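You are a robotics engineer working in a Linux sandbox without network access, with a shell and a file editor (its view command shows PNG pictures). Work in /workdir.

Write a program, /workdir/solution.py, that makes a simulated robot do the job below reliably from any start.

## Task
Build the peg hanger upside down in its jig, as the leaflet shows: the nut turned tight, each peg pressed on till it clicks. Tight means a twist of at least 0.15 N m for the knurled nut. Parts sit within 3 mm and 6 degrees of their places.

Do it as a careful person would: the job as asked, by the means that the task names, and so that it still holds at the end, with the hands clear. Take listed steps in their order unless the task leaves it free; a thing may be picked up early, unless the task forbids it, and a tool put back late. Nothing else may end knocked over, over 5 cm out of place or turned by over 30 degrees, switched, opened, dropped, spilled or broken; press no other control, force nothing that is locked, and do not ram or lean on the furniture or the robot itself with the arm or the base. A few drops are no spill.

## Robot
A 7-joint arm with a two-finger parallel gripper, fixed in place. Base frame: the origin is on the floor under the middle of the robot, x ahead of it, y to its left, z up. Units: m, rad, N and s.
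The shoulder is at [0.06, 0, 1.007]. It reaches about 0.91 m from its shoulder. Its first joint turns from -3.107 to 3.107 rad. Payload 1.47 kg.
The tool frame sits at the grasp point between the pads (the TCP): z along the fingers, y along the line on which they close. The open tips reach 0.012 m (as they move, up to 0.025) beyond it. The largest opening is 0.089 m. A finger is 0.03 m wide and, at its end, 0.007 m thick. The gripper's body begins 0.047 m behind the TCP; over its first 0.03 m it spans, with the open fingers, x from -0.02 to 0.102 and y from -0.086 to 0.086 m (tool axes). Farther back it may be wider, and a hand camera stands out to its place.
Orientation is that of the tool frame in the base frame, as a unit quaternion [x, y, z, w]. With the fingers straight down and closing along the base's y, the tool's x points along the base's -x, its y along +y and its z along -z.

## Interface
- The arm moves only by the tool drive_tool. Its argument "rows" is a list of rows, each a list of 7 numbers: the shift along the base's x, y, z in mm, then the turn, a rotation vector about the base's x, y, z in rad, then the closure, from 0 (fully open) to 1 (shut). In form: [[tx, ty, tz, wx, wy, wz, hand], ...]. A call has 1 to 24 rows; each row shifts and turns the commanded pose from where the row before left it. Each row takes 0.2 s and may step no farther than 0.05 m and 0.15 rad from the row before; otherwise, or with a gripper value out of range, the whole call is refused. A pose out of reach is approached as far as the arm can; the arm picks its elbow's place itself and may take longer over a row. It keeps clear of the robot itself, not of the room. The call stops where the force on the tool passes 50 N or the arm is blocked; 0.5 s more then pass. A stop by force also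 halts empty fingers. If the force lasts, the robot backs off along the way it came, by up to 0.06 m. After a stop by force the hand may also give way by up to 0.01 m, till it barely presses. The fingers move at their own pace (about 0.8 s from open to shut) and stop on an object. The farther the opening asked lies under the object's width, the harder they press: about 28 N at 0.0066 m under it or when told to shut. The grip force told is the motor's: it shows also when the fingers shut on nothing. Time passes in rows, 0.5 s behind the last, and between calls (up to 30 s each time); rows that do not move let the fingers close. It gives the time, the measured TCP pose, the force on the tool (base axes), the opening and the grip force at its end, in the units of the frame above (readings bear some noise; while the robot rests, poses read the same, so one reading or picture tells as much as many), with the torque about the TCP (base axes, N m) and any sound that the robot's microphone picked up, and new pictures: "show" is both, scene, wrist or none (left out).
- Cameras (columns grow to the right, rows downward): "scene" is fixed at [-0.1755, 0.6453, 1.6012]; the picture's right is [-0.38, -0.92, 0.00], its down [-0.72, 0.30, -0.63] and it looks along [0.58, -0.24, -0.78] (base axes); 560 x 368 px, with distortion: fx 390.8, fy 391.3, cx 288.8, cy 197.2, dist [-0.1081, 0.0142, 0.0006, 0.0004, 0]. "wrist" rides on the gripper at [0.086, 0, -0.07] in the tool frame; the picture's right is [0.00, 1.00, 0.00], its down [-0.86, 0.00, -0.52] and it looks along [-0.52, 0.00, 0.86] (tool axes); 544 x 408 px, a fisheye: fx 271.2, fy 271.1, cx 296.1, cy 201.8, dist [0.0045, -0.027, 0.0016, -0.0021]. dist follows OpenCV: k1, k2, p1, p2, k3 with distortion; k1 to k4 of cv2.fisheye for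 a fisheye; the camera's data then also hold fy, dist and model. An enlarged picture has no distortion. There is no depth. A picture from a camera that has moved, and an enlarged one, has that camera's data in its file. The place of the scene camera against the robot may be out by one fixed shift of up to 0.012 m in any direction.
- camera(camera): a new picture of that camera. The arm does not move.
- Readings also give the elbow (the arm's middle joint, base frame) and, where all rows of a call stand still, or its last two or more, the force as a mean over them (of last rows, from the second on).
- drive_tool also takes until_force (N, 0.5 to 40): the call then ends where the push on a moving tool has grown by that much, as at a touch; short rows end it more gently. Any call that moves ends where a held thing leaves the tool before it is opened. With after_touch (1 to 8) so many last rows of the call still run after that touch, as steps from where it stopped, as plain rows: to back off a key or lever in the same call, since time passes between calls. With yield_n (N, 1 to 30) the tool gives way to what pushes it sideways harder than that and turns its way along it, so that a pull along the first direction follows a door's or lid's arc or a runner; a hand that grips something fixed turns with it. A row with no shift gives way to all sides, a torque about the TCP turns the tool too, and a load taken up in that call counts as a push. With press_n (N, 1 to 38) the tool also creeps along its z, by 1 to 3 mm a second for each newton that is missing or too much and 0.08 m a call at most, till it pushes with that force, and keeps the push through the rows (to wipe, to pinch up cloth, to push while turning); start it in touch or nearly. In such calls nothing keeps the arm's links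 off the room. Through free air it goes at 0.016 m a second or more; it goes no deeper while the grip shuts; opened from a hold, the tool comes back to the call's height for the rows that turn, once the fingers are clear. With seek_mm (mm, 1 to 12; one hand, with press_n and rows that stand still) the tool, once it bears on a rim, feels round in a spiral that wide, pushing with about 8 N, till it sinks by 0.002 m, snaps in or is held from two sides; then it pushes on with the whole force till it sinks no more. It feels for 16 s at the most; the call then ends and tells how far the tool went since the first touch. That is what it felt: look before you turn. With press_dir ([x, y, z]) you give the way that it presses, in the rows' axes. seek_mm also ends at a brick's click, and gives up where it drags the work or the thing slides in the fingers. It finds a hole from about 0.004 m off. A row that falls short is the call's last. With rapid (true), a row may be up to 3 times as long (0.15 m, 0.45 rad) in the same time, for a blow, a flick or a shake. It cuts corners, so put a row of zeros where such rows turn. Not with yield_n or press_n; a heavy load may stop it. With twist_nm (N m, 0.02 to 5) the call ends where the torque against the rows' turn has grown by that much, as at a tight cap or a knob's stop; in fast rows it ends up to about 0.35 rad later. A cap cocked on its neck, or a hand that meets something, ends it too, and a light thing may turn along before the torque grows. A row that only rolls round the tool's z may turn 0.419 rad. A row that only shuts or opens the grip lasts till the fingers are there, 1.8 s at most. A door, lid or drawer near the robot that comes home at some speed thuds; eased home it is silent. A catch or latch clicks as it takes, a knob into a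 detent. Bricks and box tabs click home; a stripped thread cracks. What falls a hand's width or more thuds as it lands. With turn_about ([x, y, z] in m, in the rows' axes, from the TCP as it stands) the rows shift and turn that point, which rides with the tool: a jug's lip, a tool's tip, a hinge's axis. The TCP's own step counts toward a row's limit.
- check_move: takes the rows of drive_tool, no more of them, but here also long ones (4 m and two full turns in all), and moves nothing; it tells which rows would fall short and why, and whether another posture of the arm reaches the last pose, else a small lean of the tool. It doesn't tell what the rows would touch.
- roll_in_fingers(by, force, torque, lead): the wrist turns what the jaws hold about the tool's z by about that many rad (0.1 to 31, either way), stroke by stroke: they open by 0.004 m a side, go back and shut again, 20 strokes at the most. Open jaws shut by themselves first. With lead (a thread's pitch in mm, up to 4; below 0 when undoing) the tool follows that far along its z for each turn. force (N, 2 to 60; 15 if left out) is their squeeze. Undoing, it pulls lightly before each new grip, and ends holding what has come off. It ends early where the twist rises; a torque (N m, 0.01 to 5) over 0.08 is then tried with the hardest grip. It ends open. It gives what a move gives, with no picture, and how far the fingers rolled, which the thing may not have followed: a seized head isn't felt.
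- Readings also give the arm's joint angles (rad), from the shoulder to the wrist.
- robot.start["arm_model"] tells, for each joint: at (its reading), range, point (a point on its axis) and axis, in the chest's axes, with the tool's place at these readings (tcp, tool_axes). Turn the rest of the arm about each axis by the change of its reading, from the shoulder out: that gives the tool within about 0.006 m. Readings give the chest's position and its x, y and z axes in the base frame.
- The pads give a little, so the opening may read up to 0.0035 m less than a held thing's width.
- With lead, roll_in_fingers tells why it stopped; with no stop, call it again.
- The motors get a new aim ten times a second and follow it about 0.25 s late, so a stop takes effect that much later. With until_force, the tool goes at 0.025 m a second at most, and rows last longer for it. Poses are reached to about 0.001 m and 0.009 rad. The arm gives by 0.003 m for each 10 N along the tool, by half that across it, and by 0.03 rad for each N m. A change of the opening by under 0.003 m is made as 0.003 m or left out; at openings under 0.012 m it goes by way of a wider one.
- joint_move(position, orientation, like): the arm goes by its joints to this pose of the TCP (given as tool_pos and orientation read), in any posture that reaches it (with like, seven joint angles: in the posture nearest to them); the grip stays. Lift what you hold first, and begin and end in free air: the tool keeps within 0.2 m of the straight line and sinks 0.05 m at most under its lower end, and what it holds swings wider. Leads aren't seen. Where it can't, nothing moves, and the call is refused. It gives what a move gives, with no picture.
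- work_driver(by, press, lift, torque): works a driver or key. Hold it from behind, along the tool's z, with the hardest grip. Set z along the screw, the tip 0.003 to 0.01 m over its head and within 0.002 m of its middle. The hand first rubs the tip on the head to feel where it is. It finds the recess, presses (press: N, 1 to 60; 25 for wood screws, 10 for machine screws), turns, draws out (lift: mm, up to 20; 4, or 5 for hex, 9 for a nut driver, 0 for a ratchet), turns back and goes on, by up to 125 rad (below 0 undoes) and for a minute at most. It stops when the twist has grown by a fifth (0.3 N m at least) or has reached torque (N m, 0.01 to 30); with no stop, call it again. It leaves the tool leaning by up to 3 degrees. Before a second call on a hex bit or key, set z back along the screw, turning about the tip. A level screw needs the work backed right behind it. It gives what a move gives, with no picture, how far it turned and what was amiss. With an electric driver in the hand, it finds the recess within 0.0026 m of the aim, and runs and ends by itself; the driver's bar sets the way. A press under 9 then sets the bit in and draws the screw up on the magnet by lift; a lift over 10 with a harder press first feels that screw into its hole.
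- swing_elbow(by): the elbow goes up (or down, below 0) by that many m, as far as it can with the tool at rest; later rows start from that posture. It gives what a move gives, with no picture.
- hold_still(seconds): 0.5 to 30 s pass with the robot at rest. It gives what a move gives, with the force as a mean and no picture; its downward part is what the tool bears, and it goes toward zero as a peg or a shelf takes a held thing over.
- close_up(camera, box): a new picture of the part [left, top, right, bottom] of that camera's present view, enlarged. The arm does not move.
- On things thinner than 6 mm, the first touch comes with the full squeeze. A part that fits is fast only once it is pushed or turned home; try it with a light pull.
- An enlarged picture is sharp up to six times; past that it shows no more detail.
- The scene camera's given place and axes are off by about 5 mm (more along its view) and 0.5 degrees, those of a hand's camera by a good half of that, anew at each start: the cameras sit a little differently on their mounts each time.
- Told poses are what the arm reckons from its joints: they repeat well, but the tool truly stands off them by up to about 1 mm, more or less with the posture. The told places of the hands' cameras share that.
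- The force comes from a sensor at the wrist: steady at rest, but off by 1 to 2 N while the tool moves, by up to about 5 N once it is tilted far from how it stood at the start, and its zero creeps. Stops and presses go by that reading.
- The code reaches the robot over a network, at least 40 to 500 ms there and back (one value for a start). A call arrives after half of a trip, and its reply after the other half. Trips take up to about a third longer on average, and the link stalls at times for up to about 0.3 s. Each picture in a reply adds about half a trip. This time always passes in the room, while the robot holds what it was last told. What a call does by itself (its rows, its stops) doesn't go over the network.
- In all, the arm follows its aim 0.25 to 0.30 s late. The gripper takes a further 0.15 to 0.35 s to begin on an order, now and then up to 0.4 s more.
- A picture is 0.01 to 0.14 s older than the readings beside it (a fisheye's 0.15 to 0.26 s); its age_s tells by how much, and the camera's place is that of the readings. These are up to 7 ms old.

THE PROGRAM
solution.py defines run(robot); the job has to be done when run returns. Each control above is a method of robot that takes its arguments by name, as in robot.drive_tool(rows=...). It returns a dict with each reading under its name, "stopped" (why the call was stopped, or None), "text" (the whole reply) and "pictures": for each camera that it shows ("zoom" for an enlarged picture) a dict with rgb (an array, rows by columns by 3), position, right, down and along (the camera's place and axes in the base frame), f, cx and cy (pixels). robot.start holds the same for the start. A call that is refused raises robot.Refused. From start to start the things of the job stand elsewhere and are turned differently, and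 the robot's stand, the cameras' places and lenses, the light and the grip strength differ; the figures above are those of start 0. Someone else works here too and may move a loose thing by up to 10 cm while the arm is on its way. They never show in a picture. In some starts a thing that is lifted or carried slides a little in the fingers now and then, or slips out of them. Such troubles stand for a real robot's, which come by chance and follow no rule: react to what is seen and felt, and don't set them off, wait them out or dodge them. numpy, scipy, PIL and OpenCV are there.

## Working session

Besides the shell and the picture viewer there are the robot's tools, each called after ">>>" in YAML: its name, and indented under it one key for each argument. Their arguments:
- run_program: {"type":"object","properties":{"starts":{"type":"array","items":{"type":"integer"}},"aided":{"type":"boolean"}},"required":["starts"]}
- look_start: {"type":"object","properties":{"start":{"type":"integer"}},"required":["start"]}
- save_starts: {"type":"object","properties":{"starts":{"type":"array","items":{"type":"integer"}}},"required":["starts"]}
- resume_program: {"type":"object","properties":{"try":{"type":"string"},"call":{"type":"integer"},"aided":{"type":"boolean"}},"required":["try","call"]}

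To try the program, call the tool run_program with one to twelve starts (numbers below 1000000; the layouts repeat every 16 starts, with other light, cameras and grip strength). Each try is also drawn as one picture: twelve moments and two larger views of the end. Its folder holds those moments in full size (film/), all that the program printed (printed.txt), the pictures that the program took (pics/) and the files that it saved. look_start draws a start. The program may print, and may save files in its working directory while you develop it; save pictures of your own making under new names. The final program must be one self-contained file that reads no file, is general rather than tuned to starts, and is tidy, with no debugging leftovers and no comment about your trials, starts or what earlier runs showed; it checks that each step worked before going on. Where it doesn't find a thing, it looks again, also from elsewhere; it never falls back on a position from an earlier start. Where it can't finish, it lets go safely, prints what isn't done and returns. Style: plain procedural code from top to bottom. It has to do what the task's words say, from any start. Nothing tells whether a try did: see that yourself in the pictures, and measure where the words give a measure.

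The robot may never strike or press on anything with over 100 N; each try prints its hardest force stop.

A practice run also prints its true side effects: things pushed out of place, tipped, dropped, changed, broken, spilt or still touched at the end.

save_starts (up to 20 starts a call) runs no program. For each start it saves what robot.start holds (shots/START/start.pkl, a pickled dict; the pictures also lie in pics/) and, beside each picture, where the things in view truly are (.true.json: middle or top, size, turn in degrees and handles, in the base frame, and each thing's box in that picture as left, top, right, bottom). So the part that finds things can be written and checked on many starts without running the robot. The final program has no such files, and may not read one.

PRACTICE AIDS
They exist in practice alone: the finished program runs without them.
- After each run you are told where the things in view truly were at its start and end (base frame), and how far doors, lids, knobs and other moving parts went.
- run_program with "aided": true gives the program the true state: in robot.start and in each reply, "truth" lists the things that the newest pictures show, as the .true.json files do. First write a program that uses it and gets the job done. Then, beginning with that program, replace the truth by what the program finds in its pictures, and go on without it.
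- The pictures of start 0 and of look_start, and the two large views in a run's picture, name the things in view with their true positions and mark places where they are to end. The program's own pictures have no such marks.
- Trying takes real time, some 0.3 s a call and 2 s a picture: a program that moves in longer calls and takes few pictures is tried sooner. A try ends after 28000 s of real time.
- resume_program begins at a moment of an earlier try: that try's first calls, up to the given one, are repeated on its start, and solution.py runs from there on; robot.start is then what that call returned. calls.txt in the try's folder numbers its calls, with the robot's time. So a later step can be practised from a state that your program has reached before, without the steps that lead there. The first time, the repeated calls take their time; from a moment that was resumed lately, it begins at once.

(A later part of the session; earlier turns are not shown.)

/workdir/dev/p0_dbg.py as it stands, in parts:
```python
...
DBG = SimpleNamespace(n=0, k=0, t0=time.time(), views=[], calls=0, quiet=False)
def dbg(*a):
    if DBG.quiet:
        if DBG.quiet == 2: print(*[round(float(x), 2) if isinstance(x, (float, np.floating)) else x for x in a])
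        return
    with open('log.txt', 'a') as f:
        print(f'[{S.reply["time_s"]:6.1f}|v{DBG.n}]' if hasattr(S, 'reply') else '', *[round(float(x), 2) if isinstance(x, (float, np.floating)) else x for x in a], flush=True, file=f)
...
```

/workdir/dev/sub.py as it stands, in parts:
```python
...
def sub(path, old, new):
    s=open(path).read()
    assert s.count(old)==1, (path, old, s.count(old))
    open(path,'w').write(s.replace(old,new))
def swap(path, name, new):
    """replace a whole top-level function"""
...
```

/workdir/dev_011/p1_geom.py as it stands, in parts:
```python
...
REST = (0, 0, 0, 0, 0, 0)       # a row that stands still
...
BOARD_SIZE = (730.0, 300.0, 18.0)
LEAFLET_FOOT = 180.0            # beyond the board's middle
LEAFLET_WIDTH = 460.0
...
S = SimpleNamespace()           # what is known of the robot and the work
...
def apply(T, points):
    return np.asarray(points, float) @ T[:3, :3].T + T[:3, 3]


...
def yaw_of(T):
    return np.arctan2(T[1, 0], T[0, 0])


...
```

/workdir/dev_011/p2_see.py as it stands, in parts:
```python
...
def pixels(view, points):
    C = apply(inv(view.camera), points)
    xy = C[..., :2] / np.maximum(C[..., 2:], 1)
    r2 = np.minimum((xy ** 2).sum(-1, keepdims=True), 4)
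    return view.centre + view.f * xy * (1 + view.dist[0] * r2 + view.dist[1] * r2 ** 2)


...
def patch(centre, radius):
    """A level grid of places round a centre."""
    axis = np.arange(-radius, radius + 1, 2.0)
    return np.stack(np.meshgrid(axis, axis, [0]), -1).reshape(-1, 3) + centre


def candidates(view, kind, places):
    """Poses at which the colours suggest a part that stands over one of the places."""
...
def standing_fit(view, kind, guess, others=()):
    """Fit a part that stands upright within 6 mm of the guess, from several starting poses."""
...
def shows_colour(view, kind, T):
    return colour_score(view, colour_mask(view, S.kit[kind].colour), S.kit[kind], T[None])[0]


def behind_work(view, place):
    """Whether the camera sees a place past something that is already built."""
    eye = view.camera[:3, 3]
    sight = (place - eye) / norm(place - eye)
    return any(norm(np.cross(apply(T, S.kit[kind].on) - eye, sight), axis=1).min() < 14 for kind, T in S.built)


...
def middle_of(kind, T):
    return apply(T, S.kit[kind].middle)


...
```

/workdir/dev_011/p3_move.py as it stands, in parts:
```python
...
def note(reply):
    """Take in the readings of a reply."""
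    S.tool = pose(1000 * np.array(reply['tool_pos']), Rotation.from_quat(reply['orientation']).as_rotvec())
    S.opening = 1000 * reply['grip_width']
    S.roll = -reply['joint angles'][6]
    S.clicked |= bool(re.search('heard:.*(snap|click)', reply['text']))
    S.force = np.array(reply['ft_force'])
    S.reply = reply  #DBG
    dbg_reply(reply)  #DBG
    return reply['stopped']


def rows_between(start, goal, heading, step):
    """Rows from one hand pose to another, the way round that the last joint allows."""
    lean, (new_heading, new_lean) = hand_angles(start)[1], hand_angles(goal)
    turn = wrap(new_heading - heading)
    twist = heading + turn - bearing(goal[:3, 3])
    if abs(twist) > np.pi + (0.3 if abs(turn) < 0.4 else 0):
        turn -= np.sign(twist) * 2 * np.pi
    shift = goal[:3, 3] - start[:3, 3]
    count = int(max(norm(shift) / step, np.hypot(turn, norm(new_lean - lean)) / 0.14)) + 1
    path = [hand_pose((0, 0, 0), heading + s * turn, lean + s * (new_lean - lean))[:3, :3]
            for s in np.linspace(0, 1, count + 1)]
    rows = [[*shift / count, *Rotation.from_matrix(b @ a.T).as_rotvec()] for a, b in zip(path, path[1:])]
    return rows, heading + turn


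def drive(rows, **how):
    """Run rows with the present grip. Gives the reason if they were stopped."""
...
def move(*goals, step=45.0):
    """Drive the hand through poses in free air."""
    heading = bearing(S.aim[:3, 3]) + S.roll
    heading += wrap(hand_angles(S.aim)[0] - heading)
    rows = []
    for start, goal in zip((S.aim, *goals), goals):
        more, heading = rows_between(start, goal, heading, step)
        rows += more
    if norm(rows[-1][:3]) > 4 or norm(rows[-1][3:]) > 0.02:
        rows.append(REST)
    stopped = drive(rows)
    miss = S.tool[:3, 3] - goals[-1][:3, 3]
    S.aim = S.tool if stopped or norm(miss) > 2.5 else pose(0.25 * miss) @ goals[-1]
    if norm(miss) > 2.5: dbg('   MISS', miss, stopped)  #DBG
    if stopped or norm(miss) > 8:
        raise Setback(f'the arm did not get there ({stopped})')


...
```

```bash
cd /workdir && ls runs | tail -14 && for r in runs/011_*; do echo "== $r"; grep -E "put aside|slant|MISS|LOW|!!" $r/log.txt | cut -c1-230; done
```

```text
010_start29
010_start30
011_start32
011_start33
011_start34
011_start35
011_start36
011_start37
011_start39
011_start41
011_start42
011_start44
011_start45
011_start46
== runs/011_start32
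[  47.8|v7]    MISS [-1.03  0.89 -2.53] None
[ 258.6|v30] !! drop the peg slipped out of the fingers
[ 327.9|v35]    put aside peg on its face [-325.  -80.    0.] [0.42 0.6  0.01 0.11 0.1  0.08] hand (np.float64(-0.7688121575844993), array([ 0., -0.,  0.])) [1.18, 0.599, 0.229, 1.747, -0.178, 0.817, 2.262]
[ 339.2|v35]    slant [0.309, 0.726, 0.876, 2.061, 0.89, 0.527, -2.162]
[ 344.0|v35] !! peg 6 row 6 steps farther than a row can; nothing moved
[ 344.0|v35] !! peg 6 row 6 steps farther than a row can; nothing moved
[ 344.0|v35] !! peg 6 row 6 steps farther than a row can; nothing moved
[ 344.0|v35] !! peg 6 row 6 steps farther than a row can; nothing moved
[ 344.0|v35] !! peg 6 row 6 steps farther than a row can; nothing moved
[ 344.0|v35] !! peg 6 row 6 steps farther than a row can; nothing moved
[ 344.0|v35] !! peg 6 row 6 steps farther than a row can; nothing moved
== runs/011_start33
[  61.0|v9]   LOW ELBOW [0.315, 0.0949, 1.128] [0.372, 0.977, -0.079, 1.042, 0.072, 1.126, -0.88]
[  63.0|v9]   LOW ELBOW [0.315, 0.0949, 1.128] [0.372, 0.977, -0.079, 1.042, 0.072, 1.126, -0.88]
[  64.9|v9] !! hub the hub slipped out of the fingers
[ 101.3|v14] !! arm 1 the arm is not where it was
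[ 334.5|v37]    put aside peg on its edge [-185.13    0.      0.  ] [-0.16 -1.31  0.17  0.11  0.17  0.03] hand (np.float64(2.3601610803318582), array([-0.,  0.,  0.])) [1.351, 0.504, -0.274, 1.93, 0.199, 0.733, -1.398]
[ 345.6|v37]   LOW ELBOW [0.003, 0.2731, 1.1118] [1.904, 1.079, -0.745, 1.295, -0.159, 1.473, 2.136]
[ 345.6|v37]    slant [1.904, 1.079, -0.745, 1.295, -0.159, 1.473, 2.136]
[ 347.3|v37]   LOW ELBOW [0.0029, 0.2719, 1.1141] [1.906, 1.068, -0.747, 1.358, -0.164, 1.417, 2.143]
[ 349.2|v37]   LOW ELBOW [0.0048, 0.271, 1.1168] [1.902, 1.061, -0.75, 1.436, -0.173, 1.344, 2.15]
[ 350.6|v37]   LOW ELBOW [0.004, 0.271, 1.1169] [1.902, 1.059, -0.75, 1.435, -0.173, 1.344, 2.15]
[ 360.3|v37]    put aside peg [-290.  -40.    0.] [-0.35  0.67  1.82  0.07  0.08 -0.22] hand (np.float64(0.394373495984804), array([-0.27,  0.64,  0.  ])) [1.145, 0.897, -0.248, 1.204, 0.529, 1.698, 0.422]
[ 363.4|v37]   LOW ELBOW [0.201, 0.2343, 1.1251] [1.072, 0.988, -0.229, 0.934, 0.52, 1.864, 0.475]
[ 460.6|v45]    put aside peg on its face [-255.   35.    0.] [-1.19 -0.63 -0.4   0.04 -0.01  0.26] hand (np.float64(0.7966569561228866), array([ 0., -0.,  0.])) [1.232, 0.456, -0.122, 1.993, 0.082, 0.696, 0.264]
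[ 467.4|v45]    slant [1.042, 0.188, 0.192, 2.492, -2.407, 0.588, 2.73]
[ 481.7|v45]    put aside peg [-290.  -40.    0.] [-1.39  0.33  1.17  0.15  0.05 -0.19] hand (np.float64(0.3952028965109083), array([-0.24,  0.57,  0.  ])) [1.136, 0.827, -0.19, 1.297, 0.461, 1.587, 0.447]
== runs/011_start34
[ 159.8|v21]    MISS [-2.49 -1.14 -0.34] None
[ 198.9|v25]   LOW ELBOW [0.2209, 0.2179, 1.1291] [0.958, 0.972, -0.129, 0.637, 0.113, 1.531, 0.103]
[ 288.4|v33]    put aside peg on its face [-325.  -80.    0.] [ 0.32  0.59  0.09 -0.22  0.27  0.04] hand (np.float64(2.3557018658162585), array([0.  , 0.01, 0.  ])) [1.34, 0.653, 0.084, 1.655, -0.058, 0.834, -0.913]
[ 294.9|v33]    slant [0.822, 0.532, 0.291, 2.011, 1.274, 0.803, -2.335]
[ 298.9|v33] !! peg 6 row 6 steps farther than a row can; nothing moved
[ 298.9|v33] !! peg 6 row 6 steps farther than a row can; nothing moved
[ 298.9|v33] !! peg 6 row 6 steps farther than a row can; nothing moved
[ 298.9|v33] !! peg 6 row 6 steps farther than a row can; nothing moved
[ 298.9|v33] !! peg 6 row 6 steps farther than a row can; nothing moved
[ 298.9|v33] !! peg 6 row 6 steps farther than a row can; nothing moved
[ 298.9|v33] !! peg 6 row 6 steps farther than a row can; nothing moved
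== runs/011_start35
[ 174.3|v19] !! arm 5 the arm did not go down
[ 322.3|v33] !! peg 6 the peg is not where it was
[ 369.0|v36]    put aside peg on its face [-303.39 -112.33    0.  ] [-0.15  0.09 -0.27 -0.03 -0.26  0.68] hand (np.float64(0.4210692700955222), array([ 0.  , -0.01,  0.  ])) [1.276, 0.431, 0.0, 2.026, -0.016, 0.677, 0.867]
[ 380.7|v36]   LOW ELBOW [0.2429, 0.2311, 1.0481] [0.815, 1.276, 0.501, 0.712, 0.145, 1.969, -2.379]
[ 380.7|v36]    slant [0.815, 1.276, 0.501, 0.712, 0.145, 1.969, -2.379]
[ 382.6|v36]   LOW ELBOW [0.2462, 0.2209, 1.0779] [0.792, 1.169, 0.466, 0.958, 0.183, 1.829, -2.416]
[ 384.3|v36]   LOW ELBOW [0.2458, 0.2159, 1.091] [0.777, 1.124, 0.471, 1.079, 0.188, 1.754, -2.428]
[ 386.0|v36]   LOW ELBOW [0.2458, 0.2159, 1.091] [0.777, 1.124, 0.471, 1.079, 0.188, 1.754, -2.428]
[ 395.8|v36]    put aside peg [-220.    0.    0.] [0.49 0.05 0.72 0.57 0.42 0.25] hand (np.float64(-2.334284667707456), array([ 0.42, -0.44,  0.  ])) [0.571, 0.323, 0.557, 2.279, -1.625, 0.33, -1.37]
[ 490.1|v44] !! peg 3 the fingers met something on the way to the peg on its edge
[ 578.1|v53] !! peg 3 the peg on its edge is not where it was
[ 666.2|v62] !! peg 3 the peg on its face is not where it was
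[ 755.3|v71] !! peg 3 the peg on its edge is not where it was
[ 842.7|v80] !! peg 3 the peg on its edge is not where it was
[ 948.8|v89]    put aside peg on its edge [-324.87  -80.      0.  ] [-0.06 -0.06  3.59 -0.2   0.45  0.46] hand (np.float64(2.385409910409797), array([0.01, 0.01, 0.  ])) [0.834, 0.372, 0.428, 2.154, -0.225, 0.656, -0.97]
[ 956.0|v89]    slant [0.541, 0.386, 0.342, 2.25, 1.196, 0.929, -2.477]
[ 973.6|v89]    put aside peg [-220.    0.    0.] [ 0.28 -0.37 -0.87 -0.15  0.33  0.26] hand (np.float64(-2.3368257929061613), array([ 0.48, -0.49,  0.  ])) [0.145, 0.51, 1.033, 2.307, -1.909, 0.576, -1.236]
== runs/011_start36
[  56.0|v9]   LOW ELBOW [0.3071, 0.1249, 1.115] [0.454, 1.021, 0.073, 0.899, -0.07, 1.222, -0.67]
[  57.6|v9]   LOW ELBOW [0.3091, 0.126, 1.1099] [0.454, 1.042, 0.073, 0.923, -0.072, 1.178, -0.668]
[  58.9|v9]   LOW ELBOW [0.3091, 0.126, 1.1099] [0.452, 1.04, 0.073, 0.929, -0.072, 1.176, -0.668]
[ 261.2|v32] !! peg 6 the peg is not where it was
[ 302.4|v35]    put aside peg on its face [-325.  -80.    0.] [-0.69 -0.3  -0.23 -0.02 -0.19  0.13] hand (np.float64(-0.7643547488861862), array([-0., -0., -0.])) [1.342, 0.534, -0.014, 1.84, 0.005, 0.77, 2.091]
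[ 313.2|v35]    slant [0.707, 0.506, 0.286, 2.056, 1.208, 0.888, -2.377]
[ 317.6|v35] !! peg 6 row 6 steps farther than a row can; nothing moved
[ 317.6|v35] !! peg 6 row 6 steps farther than a row can; nothing moved
[ 317.6|v35] !! peg 6 row 6 steps farther than a row can; nothing moved
[ 317.6|v35] !! peg 6 row 6 steps farther than a row can; nothing moved
[ 317.6|v35] !! peg 6 row 6 steps farther than a row can; nothing moved
[ 317.6|v35] !! peg 6 row 6 steps farther than a row can; nothing moved
== runs/011_start37
[ 306.0|v33]    put aside peg on its face [-325.  -80.    0.] [-0.69  0.89 -0.01  0.08  0.06 -0.49] hand (np.float64(1.5566522910268803), array([ 0.01, -0.  ,  0.  ])) [1.267, 0.229, -0.504, 2.354, 0.204, 0.592, -0.953]
[ 313.0|v33]    slant [1.986, -0.923, -1.728, 2.721, 0.517, 0.103, -1.984]
[ 327.4|v33]    put aside peg [-220.  -40.    0.] [ 0.09  0.19  1.36  0.1  -0.34 -0.51] hand (np.float64(1.5574334966899523), array([-0.62, -0.01, -0.  ])) [1.239, 0.527, -0.452, 1.878, -0.216, 1.241, -0.651]
[ 423.3|v41] !! peg 3 the fingers met something on the way to the peg on its edge
[ 467.7|v46]    MISS [-11.89   5.21  -0.12] None
[ 467.7|v46] !! peg 3 the arm did not get there (None)
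[ 497.5|v48]   LOW ELBOW [0.1637, -0.261, 1.1041] [1.791, -1.328, -1.026, 2.093, -1.063, 1.894, -0.674]
[ 499.7|v49]   LOW ELBOW [0.165, -0.261, 1.1039] [1.792, -1.326, -1.026, 2.091, -1.063, 1.894, -0.674]
[ 506.4|v50]    MISS [-14.59   6.01   0.18] None
[ 506.4|v50] !! peg 3 the arm did not get there (None)
[ 537.7|v52]   LOW ELBOW [0.158, -0.261, 1.112] [1.768, -1.299, -1.035, 2.103, -1.045, 1.862, -0.688]
[ 539.8|v53]   LOW ELBOW [0.159, -0.2601, 1.1118] [1.77, -1.297, -1.035, 2.103, -1.045, 1.862, -0.686]
[ 547.0|v54]    MISS [-8.99  2.61 -0.22] None
[ 547.0|v54] !! peg 3 the arm did not get there (None)
[ 576.4|v56]   LOW ELBOW [0.1491, -0.258, 1.126] [1.737, -1.244, -1.054, 2.107, -1.016, 1.812, -0.716]
[ 578.4|v57]   LOW ELBOW [0.1501, -0.2579, 1.1259] [1.737, -1.243, -1.054, 2.105, -1.016, 1.812, -0.714]
[ 585.3|v58]    MISS [-13.89   4.61   0.08] None
[ 585.3|v58] !! peg 3 the arm did not get there (None)
[ 615.6|v60]   LOW ELBOW [0.1529, -0.26, 1.119] [1.751, -1.269, -1.044, 2.107, -1.031, 1.834, -0.698]
[ 617.8|v61]   LOW ELBOW [0.153, -0.259, 1.119] [1.751, -1.269, -1.044, 2.107, -1.031, 1.834, -0.698]
[ 624.5|v62]    MISS [-8.79  2.31  0.18] None
[ 624.5|v62] !! peg 3 the arm did not get there (None)
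[ 654.8|v64]   LOW ELBOW [0.1501, -0.258, 1.1259] [1.737, -1.243, -1.052, 2.108, -1.016, 1.81, -0.71]
[ 657.0|v65]   LOW ELBOW [0.1501, -0.258, 1.1259] [1.737, -1.243, -1.052, 2.108, -1.016, 1.81, -0.71]
[ 664.1|v66]    MISS [-11.79   6.21   0.28] None
[ 664.1|v66] !! peg 3 the arm did not get there (None)
[ 665.5|v66]    MISS [  3.34   1.35 -55.1 ] None
== runs/011_start39
[ 307.4|v33] !! peg 6 the peg is not where it was
[ 356.1|v36]    put aside peg on its edge [-303.34 -112.22    0.  ] [-0.74 -0.3  -0.09  0.18 -0.05  0.14] hand (np.float64(0.39871422176896054), array([ 0., -0.,  0.])) [1.494, 0.443, 0.01, 1.984, -0.012, 0.709, 1.115]
[ 367.6|v36]   LOW ELBOW [0.2159, 0.2398, 1.091] [0.906, 1.129, 0.501, 1.016, 0.255, 1.721, -2.29]
[ 367.6|v36]    slant [0.906, 1.129, 0.501, 1.016, 0.255, 1.721, -2.29]
[ 369.5|v36]   LOW ELBOW [0.2158, 0.2361, 1.1012] [0.897, 1.093, 0.506, 1.122, 0.262, 1.651, -2.302]
[ 371.6|v36]   LOW ELBOW [0.2142, 0.233, 1.109] [0.894, 1.065, 0.513, 1.232, 0.269, 1.566, -2.314]
[ 373.2|v36]   LOW ELBOW [0.2142, 0.233, 1.109] [0.894, 1.065, 0.513, 1.232, 0.269, 1.566, -2.314]
[ 382.8|v36]    put aside peg [-220.    0.    0.] [1.31 0.27 0.88 0.19 0.09 0.01] hand (np.float64(-2.353319635834537), array([ 0.49, -0.49,  0.  ])) [0.806, 0.347, 0.625, 2.272, -1.693, 0.541, -1.063]
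[ 483.6|v44] !! peg 3 the fingers met something on the way to the peg on its edge
[ 497.0|v46] !! peg 3 the peg is not where it was
[ 600.0|v55]    put aside peg on its edge [-185.13  -80.      0.  ] [ 1.53 -0.28  0.27 -0.02 -0.09 -0.03] hand (np.float64(2.3557018658162585), array([0., 0., 0.])) [1.091, 0.347, 0.339, 2.187, -0.188, 0.63, -0.792]
[ 611.5|v55]   LOW ELBOW [0.0061, 0.275, 1.108] [1.766, 1.045, -0.014, 1.035, -0.504, 1.888, 2.59]
[ 611.5|v55]    slant [1.766, 1.045, -0.014, 1.035, -0.504, 1.888, 2.59]
[ 613.4|v55]   LOW ELBOW [0.0109, 0.271, 1.1197] [1.751, 1.004, -0.012, 1.141, -0.508, 1.826, 2.611]
[ 618.7|v55] !! peg 3 the fingers did not close on the peg on its edge
== runs/011_start41
[ 295.2|v33]    put aside peg on its edge [-324.87  -80.      0.  ] [-0.08 -0.93 -0.23 -0.02 -0.16  0.31] hand (np.float64(2.3790940155374076), array([-0., -0., -0.])) [1.215, 0.314, 0.194, 2.218, -0.11, 0.621, -0.89]
[ 302.2|v33]    slant [1.093, 0.262, -0.075, 2.398, 1.454, 0.948, -2.552]
[ 317.8|v33]    put aside peg [-290.    0.    0.] [ 0.04  0.91 -1.16 -0.27 -0.14  0.46] hand (np.float64(-2.3362833464860477), array([ 0.49, -0.5 ,  0.  ])) [0.972, 0.361, 0.51, 2.232, -1.648, 0.559, -1.072]
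[ 409.6|v41] !! peg 3 the fingers met something on the way to the peg on its edge
[ 502.0|v50]    put aside peg on its edge [-290.   -114.87    0.  ] [ 0.1  -0.28  0.52  0.04  0.08  0.44] hand (np.float64(0.8055818980792963), array([-0.,  0.,  0.])) [1.278, 0.393, 0.164, 2.096, -0.101, 0.661, 0.703]
[ 512.4|v50]   LOW ELBOW [0.1701, 0.2758, 1.0219] [1.089, 1.375, 0.613, 0.363, -0.051, 2.283, -2.457]
[ 512.4|v50]    MISS [ -3.27 -18.06  44.69] None
[ 512.4|v50] !! peg 3 the arm did not get there (None)
== runs/011_start42
[ 154.1|v20]    MISS [-1.7  -1.54 -1.11] None
[ 270.4|v32] !! peg 6 the peg is not where it was
[ 299.1|v35] !! peg 6 the peg on its face is not where it was
[ 343.1|v38]    put aside peg on its edge [-185.13  -80.      0.  ] [-0.6   0.15 -0.36  0.26 -0.06  0.09] hand (np.float64(2.3646188425265935), array([-0.,  0.,  0.])) [1.363, 0.435, 0.007, 2.019, 0.0, 0.693, -0.995]
[ 352.5|v38]    MISS [  2.01 -27.07 136.44] stopped in row 1: the arm was blocked (arm near the robot's body); the commanded pose is now the measured one
[ 352.5|v38] !! peg 6 the arm did not get there (stopped in row 1: the arm was blocked (arm near the robot's body); the commanded pose is now the measured one)
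[ 366.7|v40] !! peg 6 the peg is not where it was
[ 415.7|v44]    put aside peg on its edge [-185.13  -80.      0.  ] [ 0.35 -0.14 -0.28  0.11  0.03  0.12] hand (np.float64(2.3638609873132186), array([-0.,  0.,  0.])) [1.3, 0.456, 0.099, 1.988, -0.068, 0.703, -0.923]
[ 426.7|v44]   LOW ELBOW [0.001, 0.2891, 1.05] [1.831, 1.258, -0.344, 0.696, -0.302, 1.941, 2.367]
[ 426.7|v44]    slant [1.831, 1.258, -0.344, 0.696, -0.302, 1.941, 2.367]
[ 428.3|v44]   LOW ELBOW [-0.002, 0.283, 1.0751] [1.847, 1.171, -0.34, 0.89, -0.311, 1.838, 2.396]
[ 430.2|v44]   LOW ELBOW [-0.002, 0.278, 1.0942] [1.85, 1.105, -0.342, 1.063, -0.321, 1.731, 2.421]
[ 431.7|v44]   LOW ELBOW [-0.002, 0.278, 1.0942] [1.85, 1.105, -0.342, 1.063, -0.321, 1.731, 2.421]
[ 437.8|v44]   LOW ELBOW [0.3131, 0.1069, 1.12] [0.469, 1.014, -0.375, 1.0, 0.88, 1.648, 0.819]
[ 441.3|v44]   LOW ELBOW [0.316, 0.1109, 1.112] [0.48, 1.045, -0.389, 1.004, 0.901, 1.627, 0.796]
[ 441.3|v44]    put aside peg [220.  80.   0.] [ 1.29 -0.75 -0.07  0.09 -0.19  0.17] hand (np.float64(-0.7748465256975715), array([0.49, 0.5 , 0.  ])) [0.48, 1.045, -0.389, 1.004, 0.901, 1.627, 0.796]
[ 442.6|v44]   LOW ELBOW [0.316, 0.1109, 1.112] [0.48, 1.045, -0.389, 1.004, 0.901, 1.627, 0.796]
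[ 444.4|v44]   LOW ELBOW [0.3279, 0.0899, 1.0989] [0.391, 1.091, -0.379, 0.812, 0.881, 1.745, 0.855]
[ 544.0|v52]    put aside peg on its face [-325.  -80.    0.] [-0.79  0.76  0.22  0.02  0.12 -0.03] hand (np.float64(2.362010330858187), array([0., 0., 0.])) [1.442, 0.538, 0.03, 1.852, -0.017, 0.75, -0.881]
[ 551.0|v52]    slant [1.047, 0.405, 0.07, 2.182, 1.442, 0.874, -2.445]
[ 557.1|v52] !! peg 3 the fingers did not close on the peg on its face
[ 608.0|v56]    put aside peg on its face [-325.  -80.    0.] [-0.32  0.84  0.   -0.15  0.    0.1 ] hand (np.float64(2.3683215090375755), array([-0.,  0.,  0.])) [1.316, 0.524, 0.147, 1.88, -0.105, 0.749, -0.848]
[ 614.9|v56]    slant [0.932, 0.415, 0.192, 2.178, 1.405, 0.836, -2.433]
[ 619.6|v56] !! peg 3 row 6 steps farther than a row can; nothing moved
[ 619.6|v56] !! peg 3 row 6 steps farther than a row can; nothing moved
[ 619.6|v56] !! peg 3 row 6 steps farther than a row can; nothing moved
[ 619.6|v56] !! peg 3 row 6 steps farther than a row can; nothing moved
[ 619.6|v56] !! peg 3 row 6 steps farther than a row can; nothing moved
[ 619.6|v56] !! peg 3 row 6 steps farther than a row can; nothing moved
== runs/011_start44
[ 296.5|v33] !! peg 6 the fingers met something on the way to the peg on its face
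[ 310.6|v35] !! peg 6 the peg is not where it was
[ 414.9|v44]    put aside peg on its edge [-290.   -114.87    0.  ] [-0.2   0.6  -0.25 -0.17  0.04 -0.06] hand (np.float64(0.8011187981092581), array([-0.,  0.,  0.])) [1.042, 0.318, 0.319, 2.222, -0.168, 0.628, 0.681]
[ 426.2|v44]   LOW ELBOW [0.2042, 0.26, 1.0308] [0.955, 1.353, 0.674, 0.581, -0.169, 2.162, -2.527]
[ 426.2|v44]    slant [0.955, 1.353, 0.674, 0.581, -0.169, 2.162, -2.527]
[ 428.0|v44]   LOW ELBOW [0.2239, 0.242, 1.0619] [0.862, 1.248, 0.695, 0.864, -0.159, 2.018, -2.508]
[ 430.0|v44]   LOW ELBOW [0.2361, 0.228, 1.0818] [0.794, 1.18, 0.709, 1.084, -0.152, 1.89, -2.498]
[ 431.6|v44]   LOW ELBOW [0.2361, 0.228, 1.0818] [0.794, 1.18, 0.709, 1.084, -0.152, 1.89, -2.498]
[ 442.5|v44]    put aside peg [-290.    0.    0.] [  0.94  -1.6  -14.17  -0.06   0.07  -0.06] hand (np.float64(-2.341864862204901), array([ 0.49, -0.49,  0.  ])) [0.616, 0.365, 0.756, 2.339, -1.833, 0.555, -1.004]
[ 458.7|v46] !! peg 6 the peg on its edge is not where it was
[ 490.3|v49] !! peg 6 the peg on its face is not where it was
[ 545.6|v53]    put aside peg on its edge [-324.87  -80.      0.  ] [ 0.98  0.11  0.03 -0.17 -0.02 -0.04] hand (np.float64(2.3746352763363006), array([-0., -0., -0.])) [0.913, 0.274, 0.429, 2.3, -0.206, 0.602, -0.878]
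[ 552.5|v53]    slant [0.768, 0.237, 0.112, 2.429, 1.306, 0.977, -2.566]
[ 569.3|v53]    put aside peg [-290.    0.    0.] [ 0.91  0.57 -0.3  -0.02 -0.39  0.24] hand (np.float64(-2.335447985331706), array([ 0.5, -0.5,  0. ])) [0.71, 0.295, 0.66, 2.344, -1.778, 0.504, -1.025]
[ 646.8|v60] !! peg 3 the peg is not where it was
[ 688.0|v63]    put aside peg on its face [-220.   -5.    0.] [-0.62  0.09 -0.09 -0.13  0.02  0.05] hand (np.float64(0.8037412948809132), array([-0.  ,  0.01,  0.  ])) [0.717, 0.309, 0.48, 2.262, -0.236, 0.621, 0.565]
[ 695.7|v63]    slant [0.862, -0.007, 0.571, 2.74, -2.232, 0.656, 2.751]
[ 700.6|v63] !! peg 3 row 6 steps farther than a row can; nothing moved
[ 700.6|v63] !! peg 3 row 6 steps farther than a row can; nothing moved
[ 700.6|v63] !! peg 3 row 6 steps farther than a row can; nothing moved
[ 700.6|v63] !! peg 3 row 6 steps farther than a row can; nothing moved
[ 700.6|v63] !! peg 3 row 6 steps farther than a row can; nothing moved
[ 700.6|v63] !! peg 3 row 6 steps farther than a row can; nothing moved
== runs/011_start45
[ 110.9|v13]    MISS [-2.3  -1.6  -0.38] None
[ 110.9|v13] !! arm 1 the arm did not go down
[ 215.7|v23]    MISS [-0.1  -2.7  -0.15] None
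[ 215.7|v23] !! arm 6 the arm did not go down
[ 383.5|v41] !! peg 6 the peg is not where it was
[ 407.0|v44] !! peg 6 the peg on its face is not where it was
[ 482.9|v53] !! peg 6 the peg is not where it was
[ 561.6|v62] !! peg 6 the peg on its edge is not where it was
[ 642.8|v71] !! peg 6 the peg on its face is not where it was
[ 725.6|v80] !! peg 6 the peg on its edge is not where it was
[ 805.6|v89]    MISS [ 4.57 -0.98 12.33] None
[ 805.6|v89] !! peg 6 the arm did not get there (None)
[ 807.0|v89]    MISS [ -3.9   0.7 -12. ] None
== runs/011_start46
[ 156.6|v21]    MISS [-1.45 -2.17 -0.33] None
[ 270.6|v33]    MISS [ 2.06 -1.92  4.83] None
[ 273.1|v33]    MISS [ 1.27 -1.56  2.08] None
[ 273.1|v33] !! peg 6 the fingers met something on the way to the peg on its edge
[ 351.7|v42] !! peg 6 the peg on its edge is not where it was
[ 436.2|v51] !! peg 6 the fingers met something on the way to the peg on its edge
[ 470.6|v54] !! peg 6 the fingers met something on the way to the peg on its edge
[ 554.5|v63] !! peg 6 the peg is not where it was
[ 639.8|v72] !! peg 6 the peg is not where it was
[ 734.1|v81] !! peg 6 the fingers met something on the way to the peg on its edge
```

```bash
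cd /workdir && cat dev/sub.py dev/t_s.py dev/t_fp.py dev/rv.py dev/lg.sh dev/t_det2.py
```

```text
p1,p2,p3,p4=[f'/workdir/dev/{n}.py' for n in ('p1_geom','p2_see','p3_move','p4_job')]
def sub(path, old, new):
    s=open(path).read()
    assert s.count(old)==1, (path, old, s.count(old))
    open(path,'w').write(s.replace(old,new))
def swap(path, name, new):
    """replace a whole top-level function"""
    import re
    s=open(path).read()
    m=re.search(r'^def '+name+r'\(.*?(?=^\S|\Z)(?<=\n)', s.replace('\ndef '+name+'(', '\ndef '+name+'(',1), re.S|re.M)
    i=s.index('def '+name+'(') if s.startswith('def '+name+'(') else s.index('\ndef '+name+'(')+1
    j=re.search(r'\n\n\n(?=\S)|\Z', s[i:]).start()+i
    tail=s[j:] if s[j:] else '\n'
    open(path,'w').write(s[:i]+new.strip('\n')+tail)
import sys; sys.path.insert(0,'/workdir/dev')
from rv import *
run=sys.argv[1]; g=load(run); S=g['S']; g['DBG'].quiet=2
ims=[]
for n in map(int,sys.argv[2:]):
    v=get_view(g,run,n)
    C=v.camera; c=C[:3,3]+C[:3,2]*(S.board[2,3]-C[2,3])/C[2,2]
    items=[]
    for kind in ['peg',*g['FALLEN']]:
        t=time.time(); F=g['detect'](v,kind,c,170); print(n,kind,len(F),round(time.time()-t,1))
        for T in F:
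            p,_=g['outline'](v,S.kit[kind],T,()); items.append((g['pixels'](v,g['apply'](T,p)),[kind.endswith('face')]*len(p)))
    ims.append(draw(v.raw,items))
sheet(ims,2,'/workdir/pics/a.png')
import sys; sys.path.insert(0,'/workdir/dev')
from rv import *
for run,n in (('010_start17',64),('010_start20',55),('010_start24',60),('010_start30',55)):
    g=load(run); S=g['S']; g['DBG'].quiet=2
    v=get_view(g,run,n); globals().update({k:g[k] for k in ('pose','hand_pose','apply','inv','hand_angles','FALLEN','GRIPS','free_place','clearance','obstacles','bearing','within_reach','wrap')})
    for k in FALLEN: S.loose[k]=[]
    S.loose['arm']=[]
    form='peg on its face'
    slant=hand_pose(np.add(GRIPS[form][0],(-6,0,0)),np.pi,(0,.96,0))@pose((15,0,-25))
    for head in (0,np.pi):
        held=inv(hand_pose((50,0,27),head))
        t=time.time(); T=free_place(form,held,inv(slant)); H=T@slant
        print(run,'lay',apply(inv(S.board),T[:3,3]).round(),'roll',wrap(hand_angles(H)[0]-bearing(H[:3,3])).round(2),'room',clearance(H,50,obstacles()).round(),'r',np.hypot(*(H[:2,3]-(60,0))).round(),within_reach(H),round(time.time()-t,1))
    held=inv(slant)@FALLEN[form]
    T=free_place('peg',held); H=T@inv(held)
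    print(run,'stand',apply(inv(S.board),T[:3,3]).round(),'roll',wrap(hand_angles(H)[0]-bearing(H[:3,3])).round(2),'room',clearance(H,50,obstacles()).round(),'r',np.hypot(*(H[:2,3]-(60,0))).round(),within_reach(H),'low',apply(H,[(102,0,-47),(110,0,-70),(15,0,25)])[:,2]-S.board[2,3])
"""helpers to reload a run's views offline"""
import sys,glob,pickle,json,time
import numpy as np, cv2
from PIL import Image
def load(run):
    g={}
    exec(open('/workdir/solution.py').read(),g)
    g['S'].kit=g['make_kit'](); g['DBG'].quiet=True
    return g
def zooms(run): return sorted(glob.glob(f'/workdir/runs/{run}/pics/*_zoom.png'),key=lambda f:int(f.split('/')[-1].split('_')[0]))
def fits(run):
    out=[]
    try:
        with open(f'/workdir/runs/{run}/dbg/fits.pkl','rb') as f:
            while True: out.append(pickle.load(f))
    except (EOFError,FileNotFoundError): pass
    return out
def get_view(g,run,n,state=True):
    m=pickle.load(open(f'/workdir/runs/{run}/dbg/v{n:03d}.pkl','rb'))
    rgb=np.array(Image.open(zooms(run)[n-1]).convert('RGB'))
    C=m['camera']
    v=g['view_of'](dict(rgb=rgb,f=m['f'],cx=m['centre'][0],cy=m['centre'][1],right=C[:3,0],down=C[:3,1],along=C[:3,2],position=C[:3,3]/1000))
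    v.tool,v.told=m['tool'],m['told']; v.raw=rgb
    v.fingers=(g['shape'](g['finger_solids'](m['opening']),50),v.tool)
    if state:
        vars(g['S']).update(m['state'])
    return v
def draw(rgb,items,scale=1):
    im=cv2.resize(rgb,None,fx=scale,fy=scale,interpolation=cv2.INTER_CUBIC)
    for uv,ok in items:
        for (u,v),o in zip(uv,ok):
            x,y=int(round((u+.5)*scale-.5)),int(round((v+.5)*scale-.5))
            if 0<=x<im.shape[1] and 0<=y<im.shape[0]: im[y:y+1+(scale>1),x:x+1+(scale>1)]=(0,255,0) if o else (255,0,0)
    return im
def sheet(ims,cols,out,size=None):
    h=max(i.shape[0] for i in ims); w=max(i.shape[1] for i in ims)
    W=np.zeros((h*((len(ims)+cols-1)//cols),w*cols,3),np.uint8)
    for k,i in enumerate(ims): W[k//cols*h:k//cols*h+i.shape[0],k%cols*w:k%cols*w+i.shape[1]]=i
    if size: W=cv2.resize(W,None,fx=size/w,fy=size/w,interpolation=cv2.INTER_AREA)
    Image.fromarray(W).save(out)
if __name__=='__main__':
    # rv.py run cols mode n1 n2 ...   (mode: f = with fits, p = plain; cN = call number)
    run,cols,mode=sys.argv[1],int(sys.argv[2]),sys.argv[3]
    F=fits(run); Z=zooms(run); ims=[]
    for a in sys.argv[4:]:
        n=int(a) if int(a)>0 else len(Z)+1+int(a)
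        rgb=np.array(Image.open(Z[n-1]).convert('RGB'))
        im=draw(rgb,[(f['uv'],f['ok']) for f in F if f['n']==n] if mode[0]=='f' else [],2 if '2' in mode else 1)
        im=np.ascontiguousarray(im)
        cv2.putText(im,f"{n} {Z[n-1].split('/')[-1]} "+' '.join(f"{f['kind']}{f['share']:.2f}" for f in F if f['n']==n)[:60],(3,12),0,.42,(255,255,0))
        ims.append(im)
    sheet(ims,cols,'/workdir/pics/a.png',400 if 's' in mode else None)
#!/bin/bash
grep -v 'cand \|^time_s\|^tool_pos\|^orientation\|^ft_force\|^mean force\|^torque\|^grip_width\|^grasp_force\|^joint\|^elbow\|^chest\|^stopped in row' /workdir/runs/$1/log.txt | sed 's/stopped in row \([0-9]*\): the force on the tool changed.*/TOUCH/; s/  */ /g' | cut -c1-${2:-200}
import sys,resource; sys.path.insert(0,'dev')
from rv import *
g=load(None); S=g['S']; g['DBG'].quiet=True
globals().update({k:v for k,v in g.items() if k not in globals()})
log=[]
g['dbg']=lambda *a: log.append(a)
for run in sys.argv[1:]:
  for n in (7,8):
    try: v=get_view(g,run,n)
    except Exception as e: print(run,n,e); continue
    eye=v.camera[:3,3]
    c=min(apply(S.board,[(260,0,0),(-260,0,0)]),key=lambda c:norm(c-eye))
    out={}; t=time.time()
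    for k in GRIPS:
        log.clear(); f=detect(v,k,c,170); sh=sorted([round(a[4]+a[5],2) for a in log],reverse=True)
        if sh: out[k]=(len(f), float(sh[len(f)-1]) if f else None, float(sh[len(f)]) if len(sh)>len(f) else None)
    print(run,n,out,round(time.time()-t,1))
```

```bash
cd /workdir && cat > /tmp/e1.py <<'EOF'
import sys; sys.path.insert(0,'/workdir/dev')
from sub import *
sub(p3, "count = int(max(norm(shift) / step, np.hypot(turn, norm(new_lean - lean)) / 0.14)) + 1",
        "count = int(max(norm(shift) / step, (abs(turn) + norm(new_lean - lean)) / 0.14)) + 1")
sub(p3, """    stopped = drive(rows)
    miss = S.tool[:3, 3] - goals[-1][:3, 3]
""", """    stopped = drive(rows)
    if not stopped and norm((S.tool - goals[-1])[:3, 3]) > 2.5:
        stopped = drive([REST] * 4)
    miss = S.tool[:3, 3] - goals[-1][:3, 3]
""")
sub(p3, "    S.roll = -reply['joint angles'][6]\n", "    S.swivel, S.roll = reply['joint angles'][2], -reply['joint angles'][6]\n")
swap(p2, 'detect', '''
def same_thing(view, one, other):
    """Whether two finds, each a form and a pose, stand in the same place or explain the same pixels."""
    a, b = (apply(T, S.kit[form].on) for form, T in (one, other))
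    if norm(a[:, None] - b, axis=2).min() < 8:
        return True
    scale = norm(a[0] - view.camera[:3, 3]) / view.f
    gaps = scale * norm(pixels(view, a)[:, None] - pixels(view, b), axis=2)
    return one[0] != other[0] and max(np.mean(gaps.min(k) < 9) for k in (0, 1)) > 0.6


def detect(view, forms, centre, radius):
    """The forms and poses of loose parts that lie on the board or the table within `radius` of a centre."""
    places = patch(centre, radius)
    u, v, _ = apply(inv(S.board), places).T
    places[:, 2] = S.board[2, 3] - BOARD_SIZE[2] * ((np.abs(u) > BOARD_SIZE[0] / 2) | (np.abs(v) > BOARD_SIZE[1] / 2))
    places = places[(v < LEAFLET_FOOT) | (np.abs(u) > LEAFLET_WIDTH / 2)]
    fits = [(*standing_fit(view, form, guess), form) for form in forms for guess in candidates(view, form, places)
            if not behind_work(view, middle_of(form, guess))]
    found = []
    for T, share, form in sorted(fits, key=lambda result: -result[1]):
        dbg('      cand', form, middle_of(form, T), np.degrees(yaw_of(T)), share, shows_colour(view, form, T))  #DBG
        plausible = share > 0.55 and share + shows_colour(view, form, T) > 1.42
        if plausible and not any(same_thing(view, (form, T), other) for other in found):
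            found.append((form, T))
    return found
''')
EOF
python3 /tmp/e1.py && grep -n "S.loose\|S.misses" dev/p4_job.py
```

```text
81:    for kind, known in S.loose.items():
84:        S.loose[kind] = found + [T for T in known if not is_near(middle_of(kind, T), [centre], 130)
98:    S.dowels = [T[:3, 3] for T in S.loose['peg']]
106:        return [(form, T) for form in forms for T in S.loose[form]]
109:        return is_near(middle_of(form, T), S.misses[form], 15)
144:    things = S.built + [(kind, T) for kind in S.loose for T in S.loose[kind] if T is not but]
216:        S.loose[form] = [T for T in S.loose[form] if not is_near(middle_of(form, T), [middle], 12)]
217:        S.misses[form].append(middle)
224:    near = [(S.kit[k], T) for k in PARTS for T in S.loose[k] if norm((T - old)[:3, 3]) < 80]
232:        S.misses[form].pop()
536:    S.loose = {kind: [] for kind in GRIPS}                  # poses of the parts that lie about
537:    S.misses = {kind: [] for kind in GRIPS}                 # places where taking one went wrong
```

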